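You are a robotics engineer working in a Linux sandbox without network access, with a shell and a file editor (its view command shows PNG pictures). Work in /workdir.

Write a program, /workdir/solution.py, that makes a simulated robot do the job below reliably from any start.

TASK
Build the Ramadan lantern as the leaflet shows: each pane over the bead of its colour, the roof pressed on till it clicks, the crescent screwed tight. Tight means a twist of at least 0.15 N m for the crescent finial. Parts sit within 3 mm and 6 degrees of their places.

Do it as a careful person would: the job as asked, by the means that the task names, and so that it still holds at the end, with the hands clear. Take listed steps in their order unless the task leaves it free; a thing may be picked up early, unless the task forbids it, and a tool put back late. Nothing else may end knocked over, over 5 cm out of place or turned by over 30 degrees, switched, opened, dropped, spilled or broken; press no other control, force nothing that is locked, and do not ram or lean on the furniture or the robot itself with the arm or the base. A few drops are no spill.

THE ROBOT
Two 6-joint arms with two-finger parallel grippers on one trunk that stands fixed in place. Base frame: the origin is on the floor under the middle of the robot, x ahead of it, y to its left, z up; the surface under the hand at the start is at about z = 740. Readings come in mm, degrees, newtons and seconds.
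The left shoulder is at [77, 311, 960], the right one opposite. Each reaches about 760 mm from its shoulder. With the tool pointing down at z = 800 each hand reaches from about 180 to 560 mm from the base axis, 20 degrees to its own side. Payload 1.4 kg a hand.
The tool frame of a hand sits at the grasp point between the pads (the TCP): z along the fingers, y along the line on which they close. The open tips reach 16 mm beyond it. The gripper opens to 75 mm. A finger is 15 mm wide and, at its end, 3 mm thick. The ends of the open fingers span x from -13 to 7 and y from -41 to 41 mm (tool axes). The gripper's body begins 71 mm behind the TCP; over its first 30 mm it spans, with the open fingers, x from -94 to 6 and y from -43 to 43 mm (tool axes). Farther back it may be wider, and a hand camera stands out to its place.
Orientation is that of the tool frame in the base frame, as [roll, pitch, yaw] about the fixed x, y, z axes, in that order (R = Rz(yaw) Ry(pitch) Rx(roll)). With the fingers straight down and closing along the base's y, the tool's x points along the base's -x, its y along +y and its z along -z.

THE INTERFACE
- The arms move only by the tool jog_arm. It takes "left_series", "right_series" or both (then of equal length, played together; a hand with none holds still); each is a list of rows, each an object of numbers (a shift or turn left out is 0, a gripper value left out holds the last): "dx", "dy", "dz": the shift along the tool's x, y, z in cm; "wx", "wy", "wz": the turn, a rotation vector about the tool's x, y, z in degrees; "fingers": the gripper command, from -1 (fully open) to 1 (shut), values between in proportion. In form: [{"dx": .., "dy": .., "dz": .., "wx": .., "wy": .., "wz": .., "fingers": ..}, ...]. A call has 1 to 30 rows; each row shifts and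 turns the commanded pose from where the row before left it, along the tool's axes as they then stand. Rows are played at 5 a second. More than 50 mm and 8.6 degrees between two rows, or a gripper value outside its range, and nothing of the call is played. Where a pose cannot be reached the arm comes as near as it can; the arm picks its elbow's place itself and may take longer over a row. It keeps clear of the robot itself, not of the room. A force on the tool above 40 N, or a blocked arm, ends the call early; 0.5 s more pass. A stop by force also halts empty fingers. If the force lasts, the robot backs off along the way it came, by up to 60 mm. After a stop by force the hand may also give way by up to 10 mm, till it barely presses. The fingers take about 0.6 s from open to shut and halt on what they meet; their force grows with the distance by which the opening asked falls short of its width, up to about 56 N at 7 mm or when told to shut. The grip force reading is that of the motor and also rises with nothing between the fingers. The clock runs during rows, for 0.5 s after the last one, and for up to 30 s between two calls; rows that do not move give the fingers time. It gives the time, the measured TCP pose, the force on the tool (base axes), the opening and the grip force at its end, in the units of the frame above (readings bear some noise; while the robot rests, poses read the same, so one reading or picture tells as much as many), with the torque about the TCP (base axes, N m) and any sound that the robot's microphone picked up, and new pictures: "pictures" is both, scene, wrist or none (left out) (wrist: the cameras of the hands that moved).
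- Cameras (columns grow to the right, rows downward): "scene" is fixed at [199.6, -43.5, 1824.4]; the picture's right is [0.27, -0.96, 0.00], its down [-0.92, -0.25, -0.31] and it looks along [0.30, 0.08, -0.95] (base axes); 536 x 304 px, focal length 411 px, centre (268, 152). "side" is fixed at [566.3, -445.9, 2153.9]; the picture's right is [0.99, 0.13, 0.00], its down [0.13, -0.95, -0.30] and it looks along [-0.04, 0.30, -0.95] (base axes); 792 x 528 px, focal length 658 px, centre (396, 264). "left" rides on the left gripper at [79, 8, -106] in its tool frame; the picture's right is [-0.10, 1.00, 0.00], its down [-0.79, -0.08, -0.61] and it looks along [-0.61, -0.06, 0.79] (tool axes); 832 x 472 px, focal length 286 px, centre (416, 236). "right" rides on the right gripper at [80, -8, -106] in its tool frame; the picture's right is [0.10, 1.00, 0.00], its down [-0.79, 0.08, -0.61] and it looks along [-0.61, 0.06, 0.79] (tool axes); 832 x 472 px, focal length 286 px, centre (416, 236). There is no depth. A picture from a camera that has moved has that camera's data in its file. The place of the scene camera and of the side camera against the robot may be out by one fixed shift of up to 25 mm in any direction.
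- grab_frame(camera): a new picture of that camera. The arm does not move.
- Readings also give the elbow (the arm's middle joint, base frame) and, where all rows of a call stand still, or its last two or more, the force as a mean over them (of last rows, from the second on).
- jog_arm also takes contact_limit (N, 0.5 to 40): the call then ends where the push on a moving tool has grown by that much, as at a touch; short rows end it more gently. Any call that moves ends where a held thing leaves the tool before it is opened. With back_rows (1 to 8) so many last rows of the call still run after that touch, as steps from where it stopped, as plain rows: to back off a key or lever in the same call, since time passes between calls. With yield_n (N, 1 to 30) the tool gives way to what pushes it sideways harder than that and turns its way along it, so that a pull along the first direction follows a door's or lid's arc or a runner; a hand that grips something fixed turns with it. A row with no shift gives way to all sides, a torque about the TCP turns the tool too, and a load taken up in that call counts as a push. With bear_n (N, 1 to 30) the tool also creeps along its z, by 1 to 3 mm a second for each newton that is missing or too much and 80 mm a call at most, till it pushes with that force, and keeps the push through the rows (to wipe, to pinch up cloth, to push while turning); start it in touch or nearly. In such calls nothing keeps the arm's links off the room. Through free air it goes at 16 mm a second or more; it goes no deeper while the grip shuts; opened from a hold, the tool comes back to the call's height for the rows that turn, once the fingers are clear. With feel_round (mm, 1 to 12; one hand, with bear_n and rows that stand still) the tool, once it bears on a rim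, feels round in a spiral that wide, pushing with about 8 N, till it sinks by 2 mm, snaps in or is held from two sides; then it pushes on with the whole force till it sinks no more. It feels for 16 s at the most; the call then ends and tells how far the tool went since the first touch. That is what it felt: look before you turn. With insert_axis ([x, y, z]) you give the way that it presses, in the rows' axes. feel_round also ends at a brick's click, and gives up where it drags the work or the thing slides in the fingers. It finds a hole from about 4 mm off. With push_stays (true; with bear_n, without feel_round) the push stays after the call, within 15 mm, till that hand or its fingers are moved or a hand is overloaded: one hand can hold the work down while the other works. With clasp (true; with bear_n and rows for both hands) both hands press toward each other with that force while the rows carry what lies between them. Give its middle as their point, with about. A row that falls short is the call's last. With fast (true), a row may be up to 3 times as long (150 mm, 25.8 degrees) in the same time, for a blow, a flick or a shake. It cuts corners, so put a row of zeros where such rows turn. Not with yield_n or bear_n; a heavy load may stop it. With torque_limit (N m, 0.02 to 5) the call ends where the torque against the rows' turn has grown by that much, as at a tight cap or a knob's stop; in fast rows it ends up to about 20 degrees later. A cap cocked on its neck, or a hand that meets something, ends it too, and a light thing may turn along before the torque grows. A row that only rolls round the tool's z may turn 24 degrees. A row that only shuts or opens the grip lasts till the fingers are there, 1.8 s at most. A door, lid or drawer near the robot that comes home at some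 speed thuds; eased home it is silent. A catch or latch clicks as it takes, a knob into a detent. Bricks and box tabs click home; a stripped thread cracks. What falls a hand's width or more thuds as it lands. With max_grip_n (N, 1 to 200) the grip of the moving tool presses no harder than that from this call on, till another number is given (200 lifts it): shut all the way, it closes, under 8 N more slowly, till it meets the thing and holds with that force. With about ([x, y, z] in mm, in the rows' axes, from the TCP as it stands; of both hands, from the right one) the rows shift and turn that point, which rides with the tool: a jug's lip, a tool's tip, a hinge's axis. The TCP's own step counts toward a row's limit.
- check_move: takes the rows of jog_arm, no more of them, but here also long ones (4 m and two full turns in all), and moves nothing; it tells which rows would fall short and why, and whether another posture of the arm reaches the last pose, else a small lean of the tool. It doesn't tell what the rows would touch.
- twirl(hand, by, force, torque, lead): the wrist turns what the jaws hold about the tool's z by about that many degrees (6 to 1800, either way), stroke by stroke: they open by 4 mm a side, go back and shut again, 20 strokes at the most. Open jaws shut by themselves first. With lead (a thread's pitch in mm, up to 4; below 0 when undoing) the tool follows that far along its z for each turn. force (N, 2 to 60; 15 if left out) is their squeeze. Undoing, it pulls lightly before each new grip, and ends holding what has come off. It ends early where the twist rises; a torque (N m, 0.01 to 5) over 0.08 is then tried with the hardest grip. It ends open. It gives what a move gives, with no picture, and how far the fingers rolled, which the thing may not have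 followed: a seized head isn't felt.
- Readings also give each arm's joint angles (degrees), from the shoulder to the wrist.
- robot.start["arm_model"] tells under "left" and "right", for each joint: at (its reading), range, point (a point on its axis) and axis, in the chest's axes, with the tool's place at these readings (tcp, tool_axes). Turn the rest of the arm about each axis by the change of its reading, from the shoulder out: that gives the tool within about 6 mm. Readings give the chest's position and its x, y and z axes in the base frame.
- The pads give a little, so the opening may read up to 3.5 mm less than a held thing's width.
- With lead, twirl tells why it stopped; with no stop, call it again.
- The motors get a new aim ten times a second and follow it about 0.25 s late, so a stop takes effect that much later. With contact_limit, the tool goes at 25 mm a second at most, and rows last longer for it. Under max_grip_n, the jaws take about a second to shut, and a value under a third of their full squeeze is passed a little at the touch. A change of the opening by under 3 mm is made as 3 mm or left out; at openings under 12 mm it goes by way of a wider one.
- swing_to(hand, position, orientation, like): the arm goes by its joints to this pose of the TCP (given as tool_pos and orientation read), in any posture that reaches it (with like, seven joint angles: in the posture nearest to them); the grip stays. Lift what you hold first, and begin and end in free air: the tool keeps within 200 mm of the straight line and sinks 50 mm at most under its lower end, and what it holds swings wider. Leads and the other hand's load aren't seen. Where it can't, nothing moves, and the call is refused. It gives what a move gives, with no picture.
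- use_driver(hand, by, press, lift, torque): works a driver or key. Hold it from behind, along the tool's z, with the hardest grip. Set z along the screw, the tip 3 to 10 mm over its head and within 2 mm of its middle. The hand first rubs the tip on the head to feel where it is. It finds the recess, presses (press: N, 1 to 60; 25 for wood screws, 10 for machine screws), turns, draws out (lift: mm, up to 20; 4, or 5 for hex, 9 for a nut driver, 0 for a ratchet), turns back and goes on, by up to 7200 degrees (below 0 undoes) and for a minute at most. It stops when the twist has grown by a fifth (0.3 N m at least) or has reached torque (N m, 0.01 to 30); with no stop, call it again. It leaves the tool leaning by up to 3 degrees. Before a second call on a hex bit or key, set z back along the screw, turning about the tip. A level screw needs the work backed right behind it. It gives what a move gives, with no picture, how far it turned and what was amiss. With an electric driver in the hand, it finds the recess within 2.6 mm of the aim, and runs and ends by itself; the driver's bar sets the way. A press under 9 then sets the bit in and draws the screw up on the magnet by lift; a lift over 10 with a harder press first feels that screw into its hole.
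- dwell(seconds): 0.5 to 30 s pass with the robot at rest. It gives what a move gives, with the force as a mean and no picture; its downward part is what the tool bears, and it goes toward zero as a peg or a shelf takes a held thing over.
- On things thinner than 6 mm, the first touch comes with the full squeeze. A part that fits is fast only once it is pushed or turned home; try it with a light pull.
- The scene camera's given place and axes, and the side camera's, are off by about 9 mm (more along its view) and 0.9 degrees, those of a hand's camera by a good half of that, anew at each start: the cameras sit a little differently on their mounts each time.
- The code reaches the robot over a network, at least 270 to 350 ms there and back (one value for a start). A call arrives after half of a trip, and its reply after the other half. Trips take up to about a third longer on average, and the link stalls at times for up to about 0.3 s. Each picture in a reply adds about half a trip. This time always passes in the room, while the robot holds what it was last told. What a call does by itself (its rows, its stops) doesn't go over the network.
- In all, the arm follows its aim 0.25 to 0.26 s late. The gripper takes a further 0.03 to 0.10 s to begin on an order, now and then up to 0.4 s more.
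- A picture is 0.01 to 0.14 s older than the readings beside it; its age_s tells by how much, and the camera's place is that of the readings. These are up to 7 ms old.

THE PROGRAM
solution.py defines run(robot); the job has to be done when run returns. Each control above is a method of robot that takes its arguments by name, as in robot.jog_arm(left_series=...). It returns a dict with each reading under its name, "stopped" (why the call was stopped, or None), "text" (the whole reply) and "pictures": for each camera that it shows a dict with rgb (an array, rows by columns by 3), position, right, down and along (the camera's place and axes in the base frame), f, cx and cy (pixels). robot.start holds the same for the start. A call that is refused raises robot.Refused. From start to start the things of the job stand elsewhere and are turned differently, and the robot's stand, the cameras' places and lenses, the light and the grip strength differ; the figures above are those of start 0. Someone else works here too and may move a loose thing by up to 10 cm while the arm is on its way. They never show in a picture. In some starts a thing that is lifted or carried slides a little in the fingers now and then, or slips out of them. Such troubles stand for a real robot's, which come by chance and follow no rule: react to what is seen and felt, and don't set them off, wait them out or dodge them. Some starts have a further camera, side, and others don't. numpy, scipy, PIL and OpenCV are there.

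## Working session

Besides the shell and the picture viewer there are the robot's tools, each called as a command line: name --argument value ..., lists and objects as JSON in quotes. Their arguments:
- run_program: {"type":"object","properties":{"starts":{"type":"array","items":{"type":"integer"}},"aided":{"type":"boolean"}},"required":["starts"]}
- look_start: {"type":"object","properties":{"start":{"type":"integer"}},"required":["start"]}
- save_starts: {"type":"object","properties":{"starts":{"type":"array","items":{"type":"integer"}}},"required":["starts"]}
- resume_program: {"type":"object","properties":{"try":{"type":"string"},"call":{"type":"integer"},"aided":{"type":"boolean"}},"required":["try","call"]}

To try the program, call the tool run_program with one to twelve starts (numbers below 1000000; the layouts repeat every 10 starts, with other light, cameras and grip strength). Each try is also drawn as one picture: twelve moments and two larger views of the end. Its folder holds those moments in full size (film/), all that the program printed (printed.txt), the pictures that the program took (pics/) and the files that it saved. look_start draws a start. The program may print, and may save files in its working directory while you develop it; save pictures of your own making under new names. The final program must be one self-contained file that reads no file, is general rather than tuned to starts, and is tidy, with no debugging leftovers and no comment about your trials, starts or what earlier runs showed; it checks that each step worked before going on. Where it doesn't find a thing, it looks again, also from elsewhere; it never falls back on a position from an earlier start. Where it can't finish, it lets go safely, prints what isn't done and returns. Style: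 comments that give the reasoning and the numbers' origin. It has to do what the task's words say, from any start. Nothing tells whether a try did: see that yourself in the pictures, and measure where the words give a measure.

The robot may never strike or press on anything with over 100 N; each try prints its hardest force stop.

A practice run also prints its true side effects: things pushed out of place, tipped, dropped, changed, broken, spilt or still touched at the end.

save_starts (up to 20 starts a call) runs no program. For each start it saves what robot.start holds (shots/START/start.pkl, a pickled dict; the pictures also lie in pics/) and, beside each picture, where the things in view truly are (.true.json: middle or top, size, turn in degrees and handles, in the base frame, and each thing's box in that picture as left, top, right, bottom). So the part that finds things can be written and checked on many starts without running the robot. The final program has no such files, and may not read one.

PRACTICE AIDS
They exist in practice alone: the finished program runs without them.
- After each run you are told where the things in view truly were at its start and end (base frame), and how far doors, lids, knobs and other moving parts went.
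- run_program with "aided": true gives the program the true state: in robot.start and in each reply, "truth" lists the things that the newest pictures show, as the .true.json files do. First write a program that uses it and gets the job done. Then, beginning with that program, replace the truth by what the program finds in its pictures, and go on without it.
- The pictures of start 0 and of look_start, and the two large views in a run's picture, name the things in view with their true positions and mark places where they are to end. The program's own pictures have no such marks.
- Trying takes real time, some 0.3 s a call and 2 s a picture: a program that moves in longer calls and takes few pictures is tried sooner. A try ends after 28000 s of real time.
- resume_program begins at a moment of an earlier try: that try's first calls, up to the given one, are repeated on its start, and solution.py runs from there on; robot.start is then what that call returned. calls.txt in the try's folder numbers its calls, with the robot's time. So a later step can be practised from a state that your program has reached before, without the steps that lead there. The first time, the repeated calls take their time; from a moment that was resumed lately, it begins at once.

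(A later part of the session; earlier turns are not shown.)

View /workdir/pics/s0_scene.png

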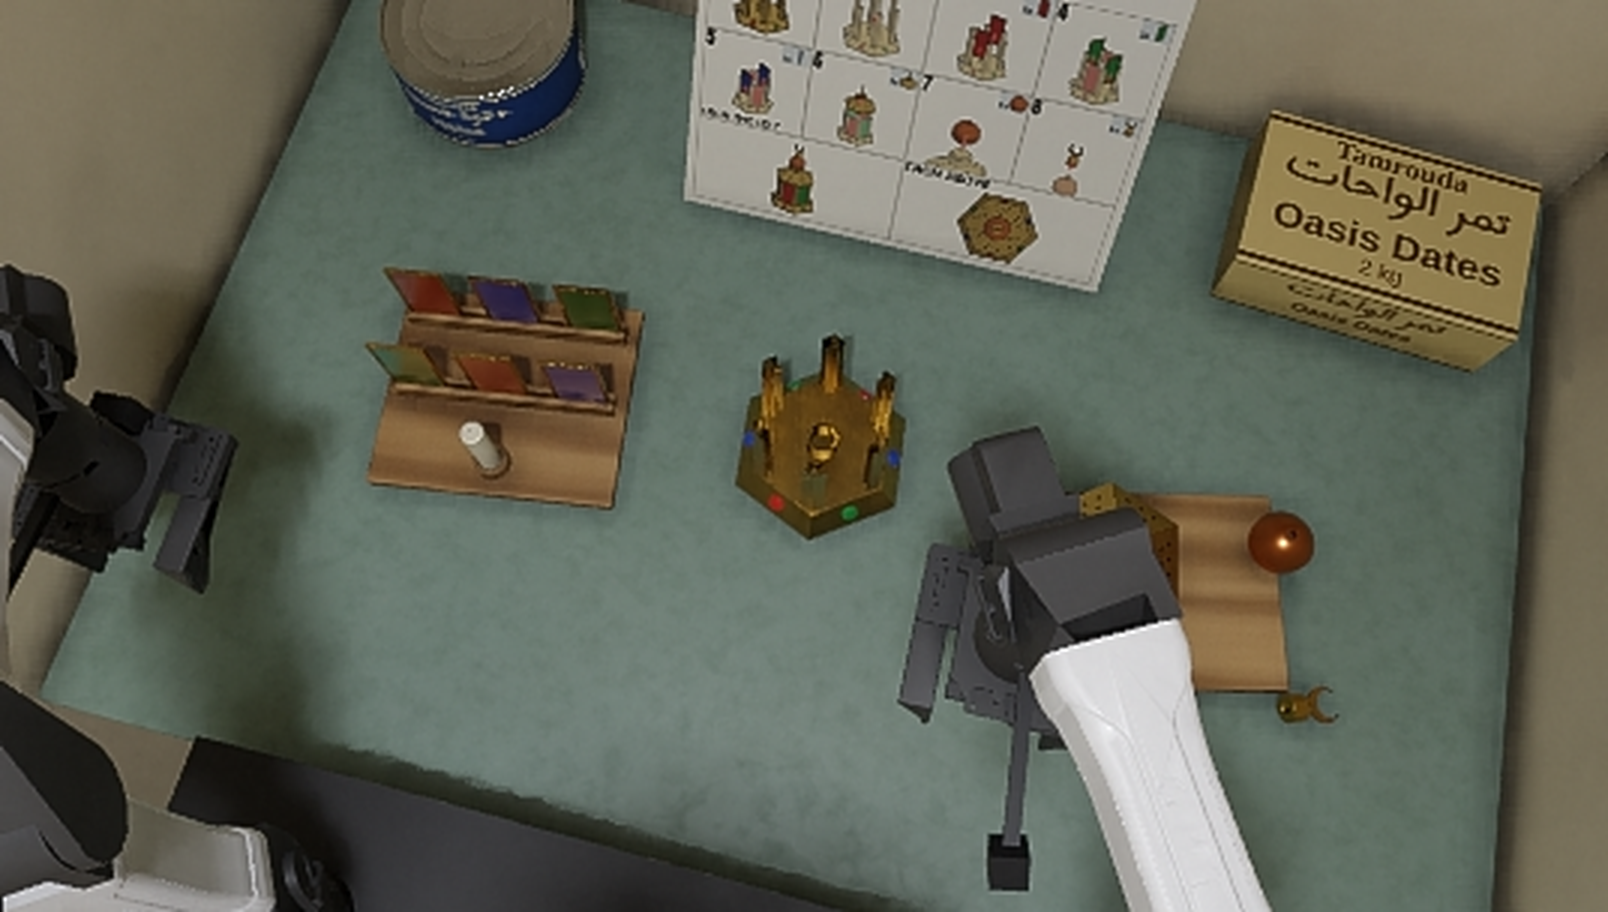

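View /workdir/pics/all_scene.png

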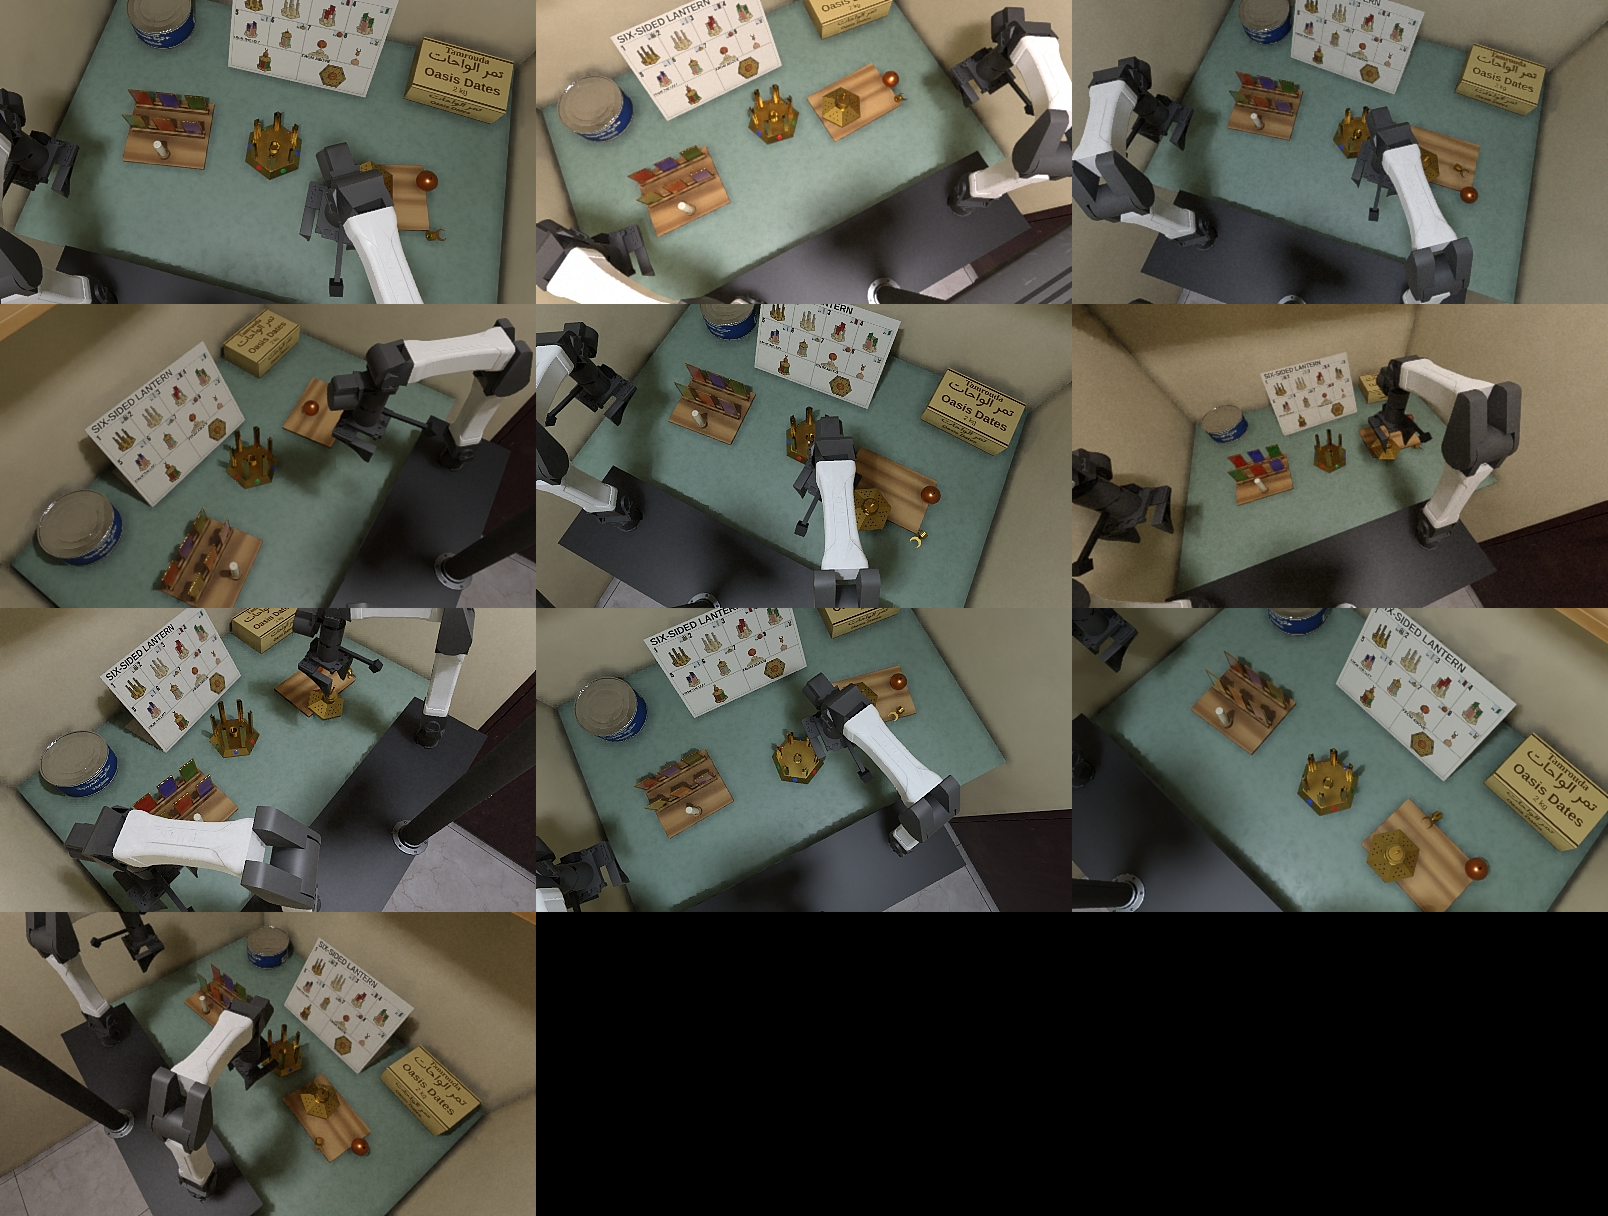

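look_start --start 3

```text
time: 0.0
left_tool_pos: [262.8, 464.4, 973.3]
left_orientation: [179.6, 0.1, -179.9]
left_ft_force: [0.1, 0.3, -0.9]
left_wrist_torque: [0.02, 0.0, -0.01]
left_width: 75.0
left_finger_force: 0.1
left_joint angles: [-33.5, 5.0, 0.0, 100.8, 73.9, 90.3, -33.4]
left_elbow: [96.0, 324.0, 1222.9]
right_tool_pos: [251.1, -104.6, 1020.6]
right_orientation: [179.6, 0.0, 180.0]
right_ft_force: [0.3, -0.4, 0.5]
right_wrist_torque: [-0.02, -0.03, 0.01]
right_width: 75.0
right_finger_force: 0.0
right_joint angles: [39.5, 7.7, 0.0, 87.1, 85.0, 89.7, 39.5]
right_elbow: [103.0, -265.0, 1222.0]
chest position: [-0.2, -0.1, 960.2]
chest axes: [[1.0, -0.0002, 0.0], [0.0002, 1.0, 0.0], [0.0, 0.0, 1.0]]
pictures: runs/002_start3/pics/000_scene.png, runs/002_start3/pics/000_right.png, runs/002_start3/pics/000_left.png, runs/002_start3/pics/000_side.png
```

```bash
cd /workdir; python3 -c "
from PIL import Image
W=Image.new('RGB',(792*2,528*3))
for s in range(6):
    W.paste(Image.open(f'shots/{s}/pics/000_side.png'),((s%2)*792,(s//2)*528))
W.save('pics/all_side.png')
"; for s in $(seq 0 19); do cat shots/$s/pics/000_side.json; echo; done; which gcc g++ cc; pip list 2>/dev/null
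```

```text
{"position": [566.3, -445.9, 2153.9], "right": [0.991, 0.1342, 0.0], "down": [0.128, -0.9452, -0.3003], "along": [-0.0403, 0.2976, -0.9538], "f": 657.9, "cx": 396.0, "cy": 264.0, "age_s": 0.039}
{"position": [480.4, -343.3, 1800.8], "right": [0.995, 0.1002, 0.0], "down": [0.0942, -0.9357, -0.3401], "along": [-0.0341, 0.3384, -0.9404], "f": 471.5, "cx": 396.0, "cy": 264.0, "age_s": 0.035}
{"position": [573.3, -449.4, 2118.7], "right": [0.9445, 0.3284, 0.0], "down": [0.3095, -0.8902, -0.3342], "along": [-0.1097, 0.3156, -0.9425], "f": 643.5, "cx": 396.0, "cy": 264.0, "age_s": 0.079}
{"position": [216.8, -234.5, 2214.4], "right": [0.7344, -0.6787, 0.0], "down": [-0.6652, -0.7198, -0.1986], "along": [0.1348, 0.1458, -0.9801], "f": 725.3, "cx": 396.0, "cy": 264.0, "age_s": 0.123}
{"position": [557.5, 346.7, 1775.9], "right": [-0.8906, 0.4548, 0.0], "down": [0.4236, 0.8294, -0.3642], "along": [-0.1656, -0.3243, -0.9313], "f": 454.7, "cx": 396.0, "cy": 264.0, "age_s": 0.102}
{"position": [375.0, -263.4, 1888.9], "right": [0.8668, -0.4987, 0.0], "down": [-0.4968, -0.8635, -0.087], "along": [0.0434, 0.0754, -0.9962], "f": 460.6, "cx": 396.0, "cy": 264.0, "age_s": 0.136}
{"position": [271.5, -158.9, 1840.9], "right": [0.5703, -0.8214, 0.0], "down": [-0.809, -0.5617, -0.1733], "along": [0.1423, 0.0988, -0.9849], "f": 589.2, "cx": 396.0, "cy": 264.0, "age_s": 0.098}
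{"position": [708.6, -189.3, 2199.8], "right": [0.1961, 0.9806, 0.0], "down": [0.9515, -0.1903, -0.2416], "along": [-0.2369, 0.0474, -0.9704], "f": 725.3, "cx": 396.0, "cy": 264.0, "age_s": 0.127}
{"position": [116.4, 198.7, 2161.9], "right": [-0.7594, -0.6506, 0.0], "down": [-0.6089, 0.7108, -0.352], "along": [0.229, -0.2673, -0.936], "f": 692.5, "cx": 396.0, "cy": 264.0, "age_s": 0.094}
{"position": [-16.7, 29.0, 2124.4], "right": [-0.2248, -0.9744, 0.0], "down": [-0.9087, 0.2097, -0.361], "along": [0.3517, -0.0812, -0.9326], "f": 725.3, "cx": 396.0, "cy": 264.0, "age_s": 0.085}
{"position": [161.3, -436.5, 1706.9], "right": [0.8141, -0.5808, 0.0], "down": [-0.4786, -0.6708, -0.5665], "along": [0.329, 0.4612, -0.8241], "f": 644.7, "cx": 396.0, "cy": 264.0, "age_s": 0.053}
{"position": [582.4, -50.0, 1843.0], "right": [0.3031, 0.953, 0.0], "down": [0.9338, -0.297, -0.1995], "along": [-0.1902, 0.0605, -0.9799], "f": 628.0, "cx": 396.0, "cy": 264.0, "age_s": 0.049}
{"position": [599.4, -494.2, 2097.9], "right": [0.9355, 0.3534, 0.0], "down": [0.3281, -0.8685, -0.3716], "along": [-0.1313, 0.3476, -0.9284], "f": 647.1, "cx": 396.0, "cy": 264.0, "age_s": 0.08}
{"position": [51.8, 34.8, 2179.9], "right": [-0.2417, -0.9704, 0.0], "down": [-0.93, 0.2316, -0.2853], "along": [0.2768, -0.0689, -0.9584], "f": 725.3, "cx": 396.0, "cy": 264.0, "age_s": 0.116}
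{"position": [445.2, 146.0, 1839.9], "right": [-0.9882, -0.1533, 0.0], "down": [-0.151, 0.9729, -0.175], "along": [0.0268, -0.1729, -0.9846], "f": 452.6, "cx": 396.0, "cy": 264.0, "age_s": 0.104}
{"position": [271.2, -197.5, 1875.9], "right": [0.4023, -0.9155, 0.0], "down": [-0.8968, -0.3941, -0.201], "along": [0.184, 0.0809, -0.9796], "f": 568.1, "cx": 396.0, "cy": 264.0, "age_s": 0.031}
{"position": [631.6, 313.9, 2164.3], "right": [-0.8181, 0.5751, 0.0], "down": [0.5491, 0.7811, -0.2972], "along": [-0.1709, -0.2431, -0.9548], "f": 664.9, "cx": 396.0, "cy": 264.0, "age_s": 0.028}
{"position": [-4.0, -563.4, 1638.2], "right": [0.659, -0.7521, 0.0], "down": [-0.5992, -0.5251, -0.6043], "along": [0.4545, 0.3983, -0.7967], "f": 580.8, "cx": 396.0, "cy": 264.0, "age_s": 0.084}
{"position": [24.6, -208.5, 2163.3], "right": [0.2844, -0.9587, 0.0], "down": [-0.9049, -0.2684, -0.3303], "along": [0.3166, 0.0939, -0.9439], "f": 725.3, "cx": 396.0, "cy": 264.0, "age_s": 0.123}
{"position": [224.0, -536.2, 1687.7], "right": [0.9076, -0.4197, 0.0], "down": [-0.3624, -0.7835, -0.5047], "along": [0.2119, 0.4581, -0.8633], "f": 475.8, "cx": 396.0, "cy": 264.0, "age_s": 0.037}which: no gcc in (/usr/local/sbin:/usr/local/bin:/usr/sbin:/usr/bin:/sbin:/bin)
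which: no g++ in (/usr/local/sbin:/usr/local/bin:/usr/sbin:/usr/bin:/sbin:/bin)
which: no cc in (/usr/local/sbin:/usr/local/bin:/usr/sbin:/usr/bin:/sbin:/bin)
```

View /workdir/pics/all_side.png

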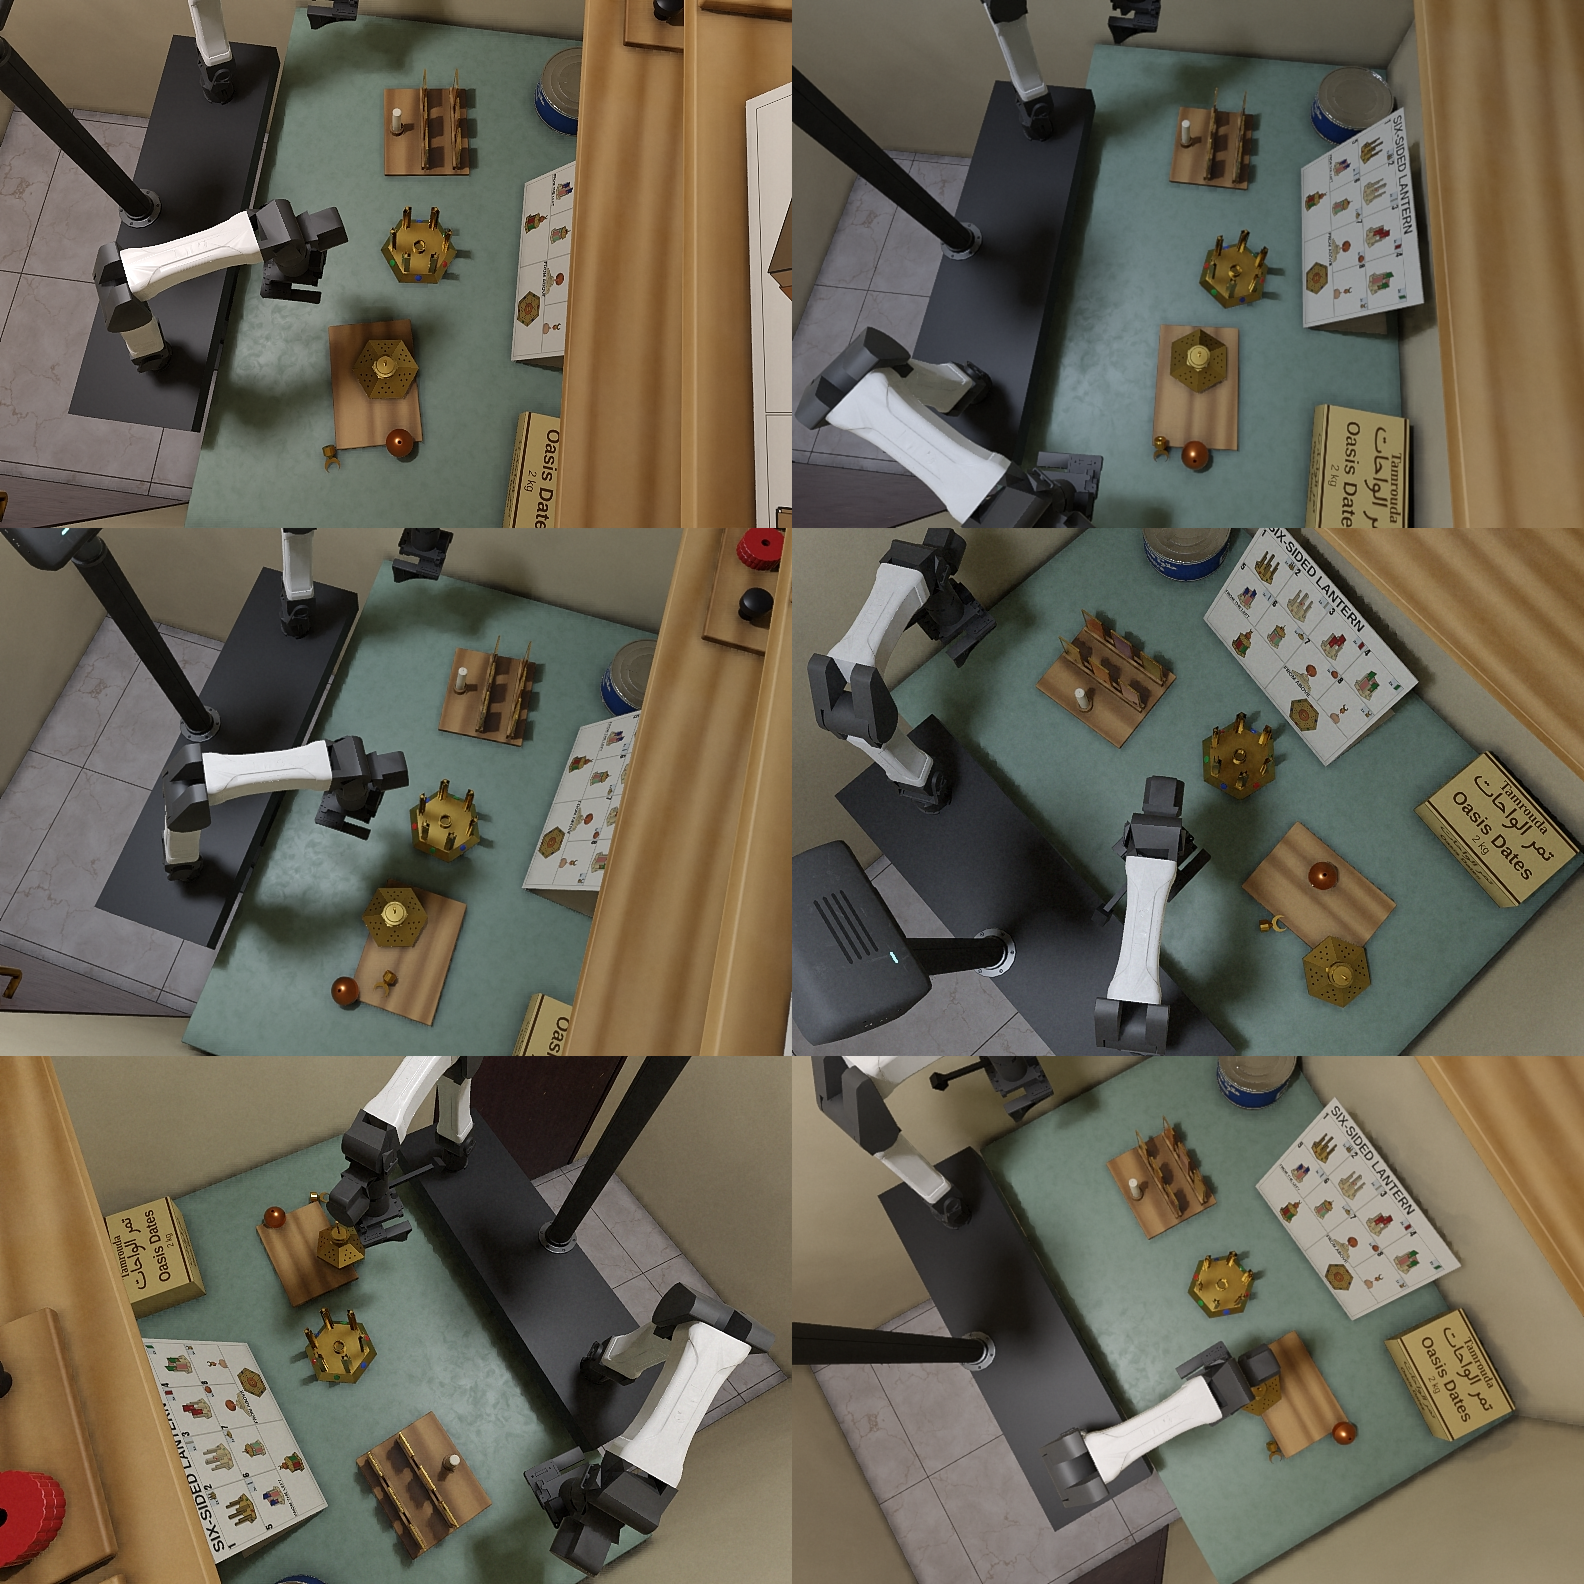

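View /workdir/runs/002_start3/pics/000_side.png

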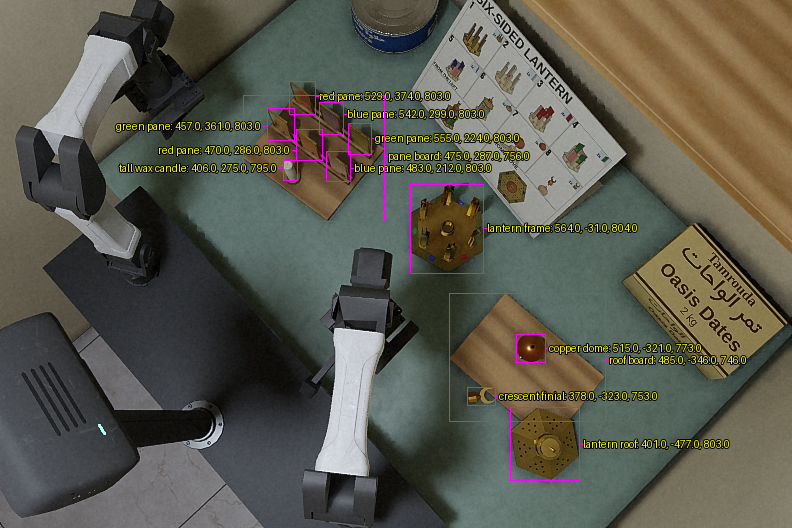

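View /workdir/shots/3/pics/000_right.png

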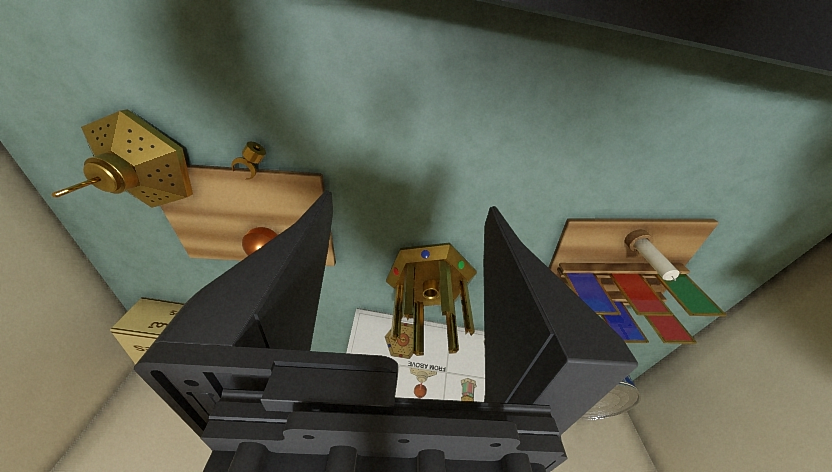

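```bash
mkdir -p /workdir/dev && cd /workdir/dev && cat > kin.py <<'E'
import numpy as np, math
from scipy.spatial.transform import Rotation as Rot
def unit(v):
    v=np.asarray(v,float); return v/np.linalg.norm(v)
def rv(v,deg=True): return Rot.from_rotvec(np.asarray(v,float),degrees=deg).as_matrix()
def Rz(a): return rv([0,0,a])
def Ry(a): return rv([0,a,0])
def Rx(a): return rv([a,0,0])
def logR(R): return Rot.from_matrix(R).as_rotvec(degrees=True)
def rpy(o): return Rot.from_euler('xyz',o,degrees=True).as_matrix()
def to_rpy(R): return Rot.from_matrix(R).as_euler('xyz',degrees=True)
DOWN=np.diag([-1.,1,-1])
L1,L2,BEND,L3,L4,OFF=264.0,252.2,13.76,74.0,166.1,44.5
def ik(side,p,R):
    s=1 if side=='left' else -1
    W=np.asarray(p)-L4*R[:,2]-OFF*R[:,0]-np.array([60,300*s,960.])
    h=math.degrees(math.atan2(W[1],W[0])); r=math.hypot(W[0],W[1])-20
    Rl=Rz(-h)@R; z=Rl[:,2]
    lat=math.degrees(math.asin(np.clip(z[1],-1,1)))
    pitch=math.degrees(math.atan2(z[0],z[2]))%360
    if pitch>315: pitch-=360
    a=r-L3*math.sin(math.radians(pitch)); b=W[2]-L3*math.cos(math.radians(pitch))
    d=math.hypot(a,b)
    c=(d*d-L1*L1-L2*L2)/(2*L1*L2)
    e=math.degrees(math.acos(np.clip(c,-1,1)))
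    q2=math.degrees(math.atan2(a,b)-math.atan2(L2*math.sin(math.radians(e)),L1+L2*math.cos(math.radians(e))))
    q4=e+BEND; q5=pitch-q2-q4
    M=(Ry(pitch)@Rx(-lat)).T@Rl
    roll=math.degrees(math.atan2(M[1,0],M[0,0]))
    q=np.array([-s*h,q2,0,q4,q5,90+s*lat,-s*roll])
    margin=min(L1+L2-d, 88-abs(q5), 88-abs(lat),118-abs(roll),175-q4,118-q2,q2+88)
    return q,margin,d
def fk(side,q):
    s=1 if side=='left' else -1
    R=Rz(-s*q[0]); p=np.array([60,300*s,960.])+R@[20,0,0]
    p=p+R@Ry(q[1])@[0,0,L1]; p=p+R@Ry(q[1]+q[3]-BEND)@[0,0,L2]
    R=R@Ry(q[1]+q[3]+q[4]); p=p+R@[0,0,L3]
    R=R@Rx(-s*(q[5]-90))@Rz(-s*q[6])
    return p+R@[OFF,0,L4],R
E
python3 -c "
from kin import *
import pickle
np.set_printoptions(precision=2,suppress=True)
for s in range(5):
  st=pickle.load(open(f'../shots/{s}/start.pkl','rb'))
  for h in ('left','right'):
    q=st[h+'_joint angles'];p,R=fk(h,q)
    print(q,ik(h,st[h+'_tool_pos'],rpy(st[h+'_orientation']))[0],p-st[h+'_tool_pos'],logR(R.T@rpy(st[h+'_orientation'])))
"

```

```text
[-34.5, 5.8, 0.0, 100.2, 74.1, 90.3, -34.4] [-34.42   5.84   0.   100.17  74.05  90.28 -34.42] [-0.58  0.08  0.09] [-0.01 -0.05  0.1 ]
[28.8, 12.4, 0.0, 81.6, 85.9, 89.6, 28.7] [28.75 12.54  0.   81.47 85.89 89.6  28.66] [-0.68 -0.07  0.18] [-0. -0.  0.]
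[-37.3, 5.1, 0.0, 90.0, 84.6, 90.4, -37.1] [-37.2    5.2    0.    89.92  84.58  90.4  -37.1 ] [-0.69  0.06  0.14] [-0.  -0.   0.1]
[-28.9, 4.9, 0.0, 101.2, 73.4, 90.6, -28.5] [-28.86   5.05   0.   101.14  73.38  90.57 -28.47] [-0.45 -0.07  0.44] [-0.07  0.05 -0.  ]
[-33.6, 5.2, 0.0, 101.0, 73.6, 90.7, -33.6] [-33.57   5.2    0.   101.01  73.57  90.69 -33.57] [-0.16  0.1   0.06] [-0.01 -0.02  0.  ]
[32.9, 18.5, 0.0, 84.2, 77.1, 90.1, 32.7] [32.83 18.63  0.   84.05 77.07 90.16 32.63] [-1.    0.09  0.15] [ 0.02 -0.08 -0.  ]
[-33.5, 5.0, 0.0, 100.8, 73.9, 90.3, -33.4] [-33.47   5.15   0.   100.76  73.79  90.28 -33.37] [-0.69 -0.21  0.56] [ 0.02 -0.01  0.  ]
[39.5, 7.7, 0.0, 87.1, 85.0, 89.7, 39.5] [39.5   7.81  0.   87.02 84.91 89.69 39.5 ] [-0.55 -0.51  0.23] [-0.04 -0.04  0.  ]
[-32.7, 5.1, 0.0, 101.1, 73.5, 90.6, -32.5] [-32.61   5.28   0.   101.    73.49  90.56 -32.41] [-0.77  0.19  0.38] [0.07 0.03 0.  ]
[29.2, 12.1, 0.0, 92.5, 75.2, 89.6, 28.9] [29.1  12.12  0.   92.45 75.1  89.61 28.9 ] [-0.84  0.17 -0.04] [-0.05 -0.12  0.1 ]
```

```bash
cd /workdir/dev && cat > base.py <<'E'
import pickle, os
np.set_printoptions(precision=1,suppress=True,linewidth=200)
class Arm:
    def __init__(s,robot,side):
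        s.r=robot; s.side=side; s.take(robot.start); s.cp,s.cR=s.p.copy(),s.R.copy(); s.log=[]
    def take(s,rep):
        s.rep=rep; s.p=np.array(rep[s.side+'_tool_pos'],float); s.R=rpy(rep[s.side+'_orientation'])
        s.q=np.array(rep[s.side+'_joint angles']); s.w=rep[s.side+'_width']; s.f=np.array(rep[s.side+'_ft_force'])
    def rows(s,p0,R0,p,R,mm=40,deg=8):
        w=logR(R0.T@R); n=max(1,math.ceil(np.linalg.norm(p-p0)/mm),math.ceil(np.linalg.norm(w)/deg))
        out=[]
        for i in range(n):
            d=(R0@rv(w*i/n)).T@(p-p0)/n/10
            out.append(dict(dx=d[0],dy=d[1],dz=d[2],wx=w[0]/n,wy=w[1]/n,wz=w[2]/n))
        return [{k:float(v) for k,v in r.items()} for r in out]
    def jog(s,rows,**kw):
        rep=s.r.jog_arm(**{s.side+'_series':rows},**kw); s.take(rep); return rep
    def go(s,p,R,mm=40,deg=8,frm='cmd',**kw):
        p=np.array(p,float)
        rows=s.rows(*((s.cp,s.cR) if frm=='cmd' else (s.p,s.R)),p,R,mm,deg)
        for i in range(0,len(rows),30): rep=s.jog(rows[i:i+30],**kw)
        s.cp,s.cR=p,R
        print(s.side,'t',rep['time'],'go',p,'err',s.p-p,logR(s.R@R.T),'q',s.q,'f',s.f,rep['stopped'],'margin %.0f'%ik(s.side,p,R)[1])
        return rep
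    def snap(s,name,cam=None):
        rep=s.r.grab_frame(camera=cam or s.side)
        pickle.dump(rep,open(f'{name}.pkl','wb')); return rep
def look_pose(side,eye,target,yaw=None):
    """tool pose with the camera at eye, and the picture's upper middle on target"""
    z=unit(np.array(target,float)-eye)
    h=math.degrees(math.atan2(z[1],z[0])) if yaw is None else yaw
    zl=Rz(-h)@z
    R=Rz(h)@Ry(math.degrees(math.atan2(zl[0],zl[2]))+17)
    return np.array(eye)-R@[80,0,-106],R
E
cat > ex1.py <<'E'
def run(robot):
    print(os.getcwd(), [a for a in dir(robot) if not a.startswith('_')])
    L,Rr=Arm(robot,'left'),Arm(robot,'right')
    rep=Rr.go([330,-250,950],DOWN)
    print(rep['text']); print(list(rep))
    for i in range(3):
        rep=Rr.jog([{}]); print('still',Rr.p)
    for i in range(4):
        rep=Rr.jog([{'dx':-0.1}]); print('1mm x',Rr.p)
    for i in range(4):
        rep=Rr.jog([{'dx':0.1}]); print('-1mm x',Rr.p)
    for i in range(4):
        rep=Rr.jog([{'dz':-0.1}]); print('1mm z',Rr.p)
    for i in range(4):
        rep=Rr.jog([{'dz':0.1}]); print('-1mm z',Rr.p)
    for i in range(4):
        rep=Rr.jog([{'dy':0.1}]); print('1mm y',Rr.p)
    for i in range(4):
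        rep=Rr.jog([{'dy':-0.1}]); print('-1mm y',Rr.p)
    Rr.snap('a')
    Rr.go([330,-350,1000],DOWN)
    L.go([350,150,1000],Ry(150))
    for k,(eye,t) in enumerate([([480,50,1000],[750,0,900]),([560,90,970],[750,90,900]),([560,-60,970],[750,-60,900])]):
        p,R=look_pose('left',np.array(eye,float),t,yaw=-10); L.go(p,R); rep=L.snap(f'leaf{k}')
    print(rep['text'])
    robot.grab_frame(camera='side')
E
cat kin.py base.py ex1.py > ../solution.py
```

```text
(no output)
```

run_program --starts '[0]' --aided true

```text
start 0: the program ran to its end; ended at 41 s after 38 calls; force stops 0; side effects: none; picture: runs/003_start0/film.png
truly, at the start (base frame, mm): lantern frame middle [550.0, 26.0, 804.0], turned -114.0 degrees; tall wax candle middle [460.0, 317.0, 795.0], turned -82.0 degrees; red pane middle [524.0, 326.0, 803.0], turned -82.0 degrees; green pane middle [513.0, 402.0, 803.0], turned -82.0 degrees; blue pane middle [535.0, 251.0, 803.0], turned -82.0 degrees; red pane middle [585.0, 412.0, 803.0], turned -82.0 degrees; green pane middle [607.0, 262.0, 803.0], turned -82.0 degrees; blue pane middle [596.0, 337.0, 803.0], turned -82.0 degrees; copper dome middle [562.0, -397.0, 773.0], turned 117.0 degrees; lantern roof middle [512.0, -251.0, 808.0], turned -111.0 degrees; crescent finial middle [427.0, -448.0, 749.0], turned 22.0 degrees; roof board middle [493.0, -281.0, 746.0], turned -77.0 degrees; pane board middle [529.0, 327.0, 756.0], turned -82.0 degrees
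truly, at the end (base frame, mm): lantern frame middle [550.0, 26.0, 804.0], turned -114.0 degrees; tall wax candle middle [460.0, 317.0, 795.0], turned -82.0 degrees; red pane middle [524.0, 326.0, 803.0], turned -82.0 degrees; green pane middle [513.0, 402.0, 803.0], turned -82.0 degrees; blue pane middle [535.0, 251.0, 803.0], turned -82.0 degrees; red pane middle [585.0, 412.0, 803.0], turned -82.0 degrees; green pane middle [607.0, 262.0, 803.0], turned -82.0 degrees; blue pane middle [596.0, 337.0, 803.0], turned -82.0 degrees; copper dome middle [562.0, -397.0, 773.0], turned 117.0 degrees; lantern roof middle [512.0, -251.0, 808.0], turned -111.0 degrees; crescent finial middle [427.0, -448.0, 749.0], turned 22.0 degrees; lantern leaflet middle [873.0, 16.0, 873.0], turned -90.0 degrees; roof board middle [493.0, -281.0, 746.0], turned -77.0 degrees; pane board middle [529.0, 327.0, 756.0], turned -82.0 degrees
 90.3, -34.4]
left_elbow: [98.1, 325.9, 1223.1]
right_tool_pos: [329.9, -249.1, 951.0]
right_orientation: [179.9, 0.1, 180.0]
right_ft_force: [1.4, 0.4, 1.3]
right_wrist_torque: [0.03, 0.04, 0.01]
right_width: 75.0
right_finger_force: 0.0
right_joint angles: [9.2, 10.3, 0.0, 99.9, 69.7, 89.9, 9.2]
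right_elbow: [126.0, -289.1, 1220.1]
right joints allow a turn about the tool's z of: [110.0, -130.0]
chest position: [0.0, -0.0, 960.0]
chest axes: [[1.0, 0.0, 0.0], [0.0, 1.0, 0.0], [0.0, 0.0, 1.0]]
['stopped', 'text', 'time', 'left_tool_pos', 'left_orientation', 'left_ft_force', 'left_wrist_torque', 'left_width', 'left_finger_force', 'left_joint angles', 'left_elbow', 'right_tool_pos', 'right_orientation', 'right_ft_force', 'right_wrist_torque', 'right_width', 'right_finger_force', 'right_joint angles', 'right_elbow', "right joints allow a turn about the tool's z of", 'chest position', 'chest axes', 'truth', 'pictures']
still [ 329.8 -249.6  950.9]
still [ 329.8 -249.6  950.9]
still [ 329.6 -249.4  950.9]
1mm x [ 329.8 -249.5  950.8]
1mm x [ 329.8 -249.5  950.7]
1mm x [ 329.8 -249.5  950.6]
1mm x [ 330.4 -249.1  950.4]
-1mm x [ 330.6 -249.3  950.4]
-1mm x [ 330.6 -249.4  950.5]
-1mm x [ 330.9 -249.1  950.4]
-1mm x [ 330.7 -249.   950.5]
1mm z [ 330.5 -249.   950.5]
1mm z [ 329.9 -249.1  950.7]
1mm z [ 330.  -249.1  950.7]
1mm z [ 328.9 -249.2  951. ]
-1mm z [ 329.2 -249.2  950.9]
-1mm z [ 329.4 -249.6  950.8]
-1mm z [ 329.9 -249.3  950.7]
-1mm z [ 329.9 -249.3  950.7]
1mm y [ 329.8 -249.   950.7]
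1mm y [ 329.7 -248.8  950.8]
1mm y [ 329.7 -248.1  950.7]
1mm y [ 329.5 -247.5  950.7]
-1mm y [ 329.5 -247.6  950.7]
-1mm y [ 329.5 -248.   950.7]
-1mm y [ 330.  -248.6  950.3]
-1mm y [ 330.  -249.   950.4]
right t 31.7 go [ 330. -350. 1000.] err [-0.6  1.3 -0.4] [-0.2  0.  -0.1] q [-8.7  9.9  0.  89.3 80.8 90.2 -8.6] f [-1.   0.5 -2. ] None margin 7
left t 34.3 go [ 350.  150. 1000.] err [-2.3  0.7 -0.7] [ 0.   0.4 -0.4] q [ 31.5  -4.    0.  105.8  52.3 104.7  27.7] f [-2.9  3.1 -2.6] None margin 36
left t 36.9 go [ 610.8   26.9 1000.1] err [-1.1 -0.4  6.4] [-0.3 -0.6  0.3] q [ 29.9  44.1   0.   51.2  32.8 106.   12.4] f [-7.3  4.3 -3.2] None margin 27
left t 38.8 go [690.8  66.9 968.9] err [-17.1  -8.6  23.8] [-0.9 -2.4  0.5] q [ 23.8  62.2   0.   22.   41.6 101.4   8.6] f [-6.2  2.9  0.2] None margin -11
left t 40.3 go [690.8 -83.1 968.9] err [-21.  140.5   4.4] [ 0.2 -0.1  0.3] q [ 24.   63.7   0.   22.   42.7 101.5   8.7] f [-4.3  2.2 -0.2] None margin -81
taken
```

```bash
cd /workdir/runs/003_start0; ls -R . | head -80; head -20 printed.txt; head -20 calls.txt
```

```text
.:
a.pkl
calls.txt
film
film.png
leaf0.pkl
leaf1.pkl
leaf2.pkl
pics
printed.txt
solution.py

./film:
00_0s.png
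01_6s.png
02_6s.png
03_11s.png
04_16s.png
05_21s.png
06_21s.png
07_27s.png
08_32s.png
09_37s.png
10_37s.png
11_41s.png

./pics:
000_left.json
000_left.png
000_right.json
000_right.png
000_scene.json
000_scene.png
000_side.json
000_side.png
034_right.json
034_right.png
040_left.json
040_left.png
042_left.json
042_left.png
044_left.json
044_left.png
045_side.json
045_side.png
/workdir/runs/003_start0 ['Refused', 'start']
right t 1.6 go [ 330. -250.  950.] err [-0.1  0.9  1. ] [ 0.1 -0.1  0. ] q [ 9.2 10.3  0.  99.9 69.7 89.9  9.2] f [1.4 0.4 1.3] None margin 18
time: 1.6
left_tool_pos: [261.5, 469.3, 972.8]
left_orientation: [179.8, -0.2, -180.0]
left_ft_force: [0.9, -0.4, 0.5]
left_wrist_torque: [0.0, -0.01, 0.0]
left_width: 75.0
left_finger_force: 0.1
left_joint angles: [-34.4, 5.8, 0.0, 100.2, 74.1, 90.3, -34.4]
left_elbow: [98.1, 325.9, 1223.1]
right_tool_pos: [329.9, -249.1, 951.0]
right_orientation: [179.9, 0.1, 180.0]
right_ft_force: [1.4, 0.4, 1.3]
right_wrist_torque: [0.03, 0.04, 0.01]
right_width: 75.0
right_finger_force: 0.0
right_joint angles: [9.2, 10.3, 0.0, 99.9, 69.7, 89.9, 9.2]
right_elbow: [126.0, -289.1, 1220.1]
right joints allow a turn about the tool's z of: [110.0, -130.0]
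1 1.6 s jog_arm
2 2.6 s jog_arm
3 3.7 s jog_arm
4 4.7 s jog_arm
5 6.0 s jog_arm
6 7.0 s jog_arm
7 8.0 s jog_arm
8 9.1 s jog_arm
9 10.1 s jog_arm
10 11.1 s jog_arm
11 12.2 s jog_arm
12 13.2 s jog_arm
13 14.3 s jog_arm
14 15.3 s jog_arm
15 16.4 s jog_arm
16 17.4 s jog_arm
17 18.4 s jog_arm
18 19.4 s jog_arm
19 20.5 s jog_arm
20 21.5 s jog_arm
```

View /workdir/runs/003_start0/film.png

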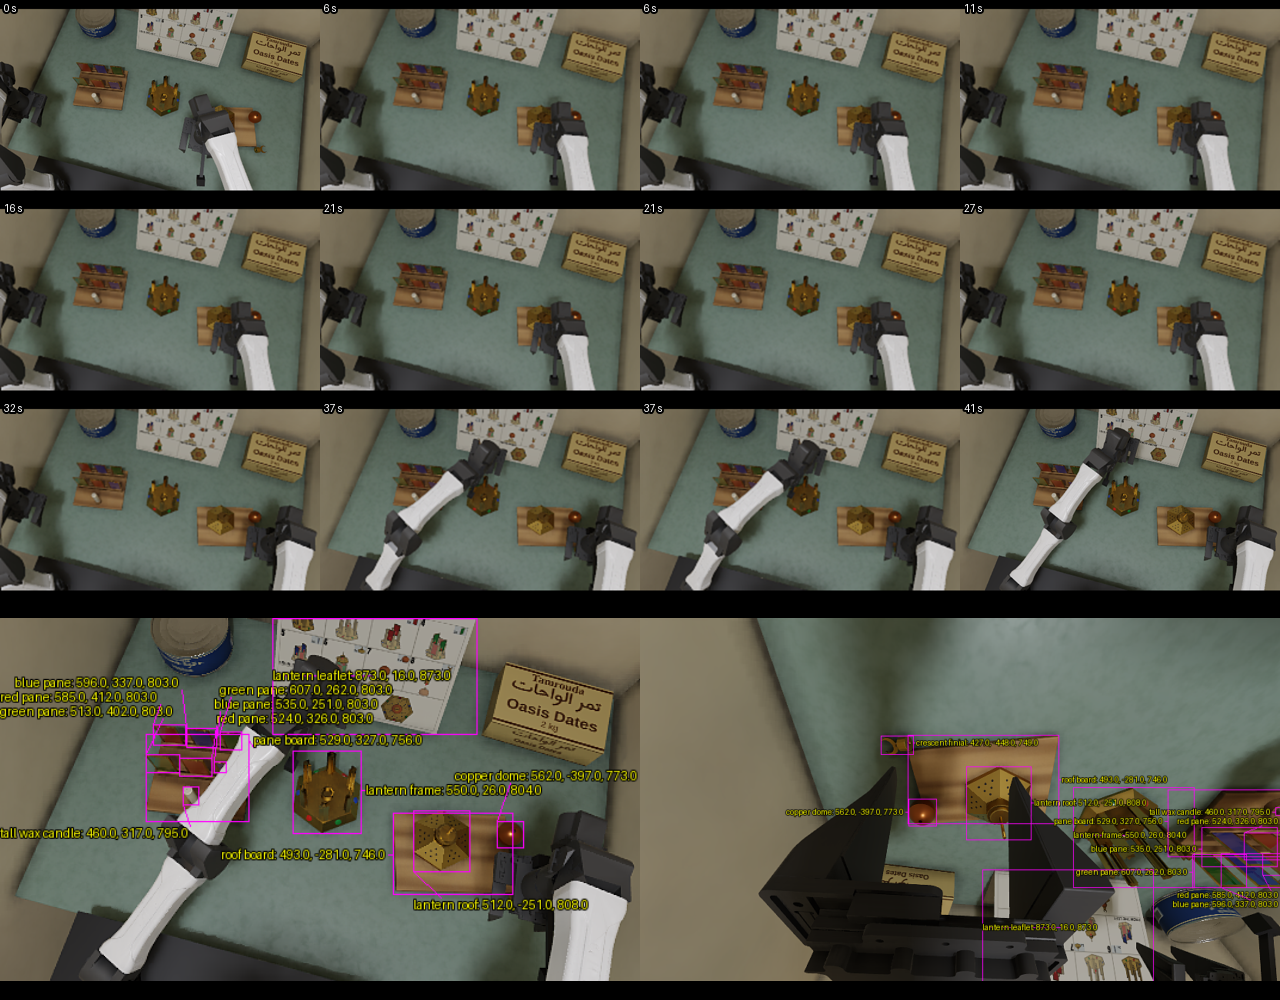

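```bash
cd /workdir; python3 -c "
from PIL import Image
im=Image.open('runs/003_start0/pics/042_left.png').rotate(180); im.resize((1664,944),Image.LANCZOS).save('pics/leaf.png')"
```

```text
(no output)
```

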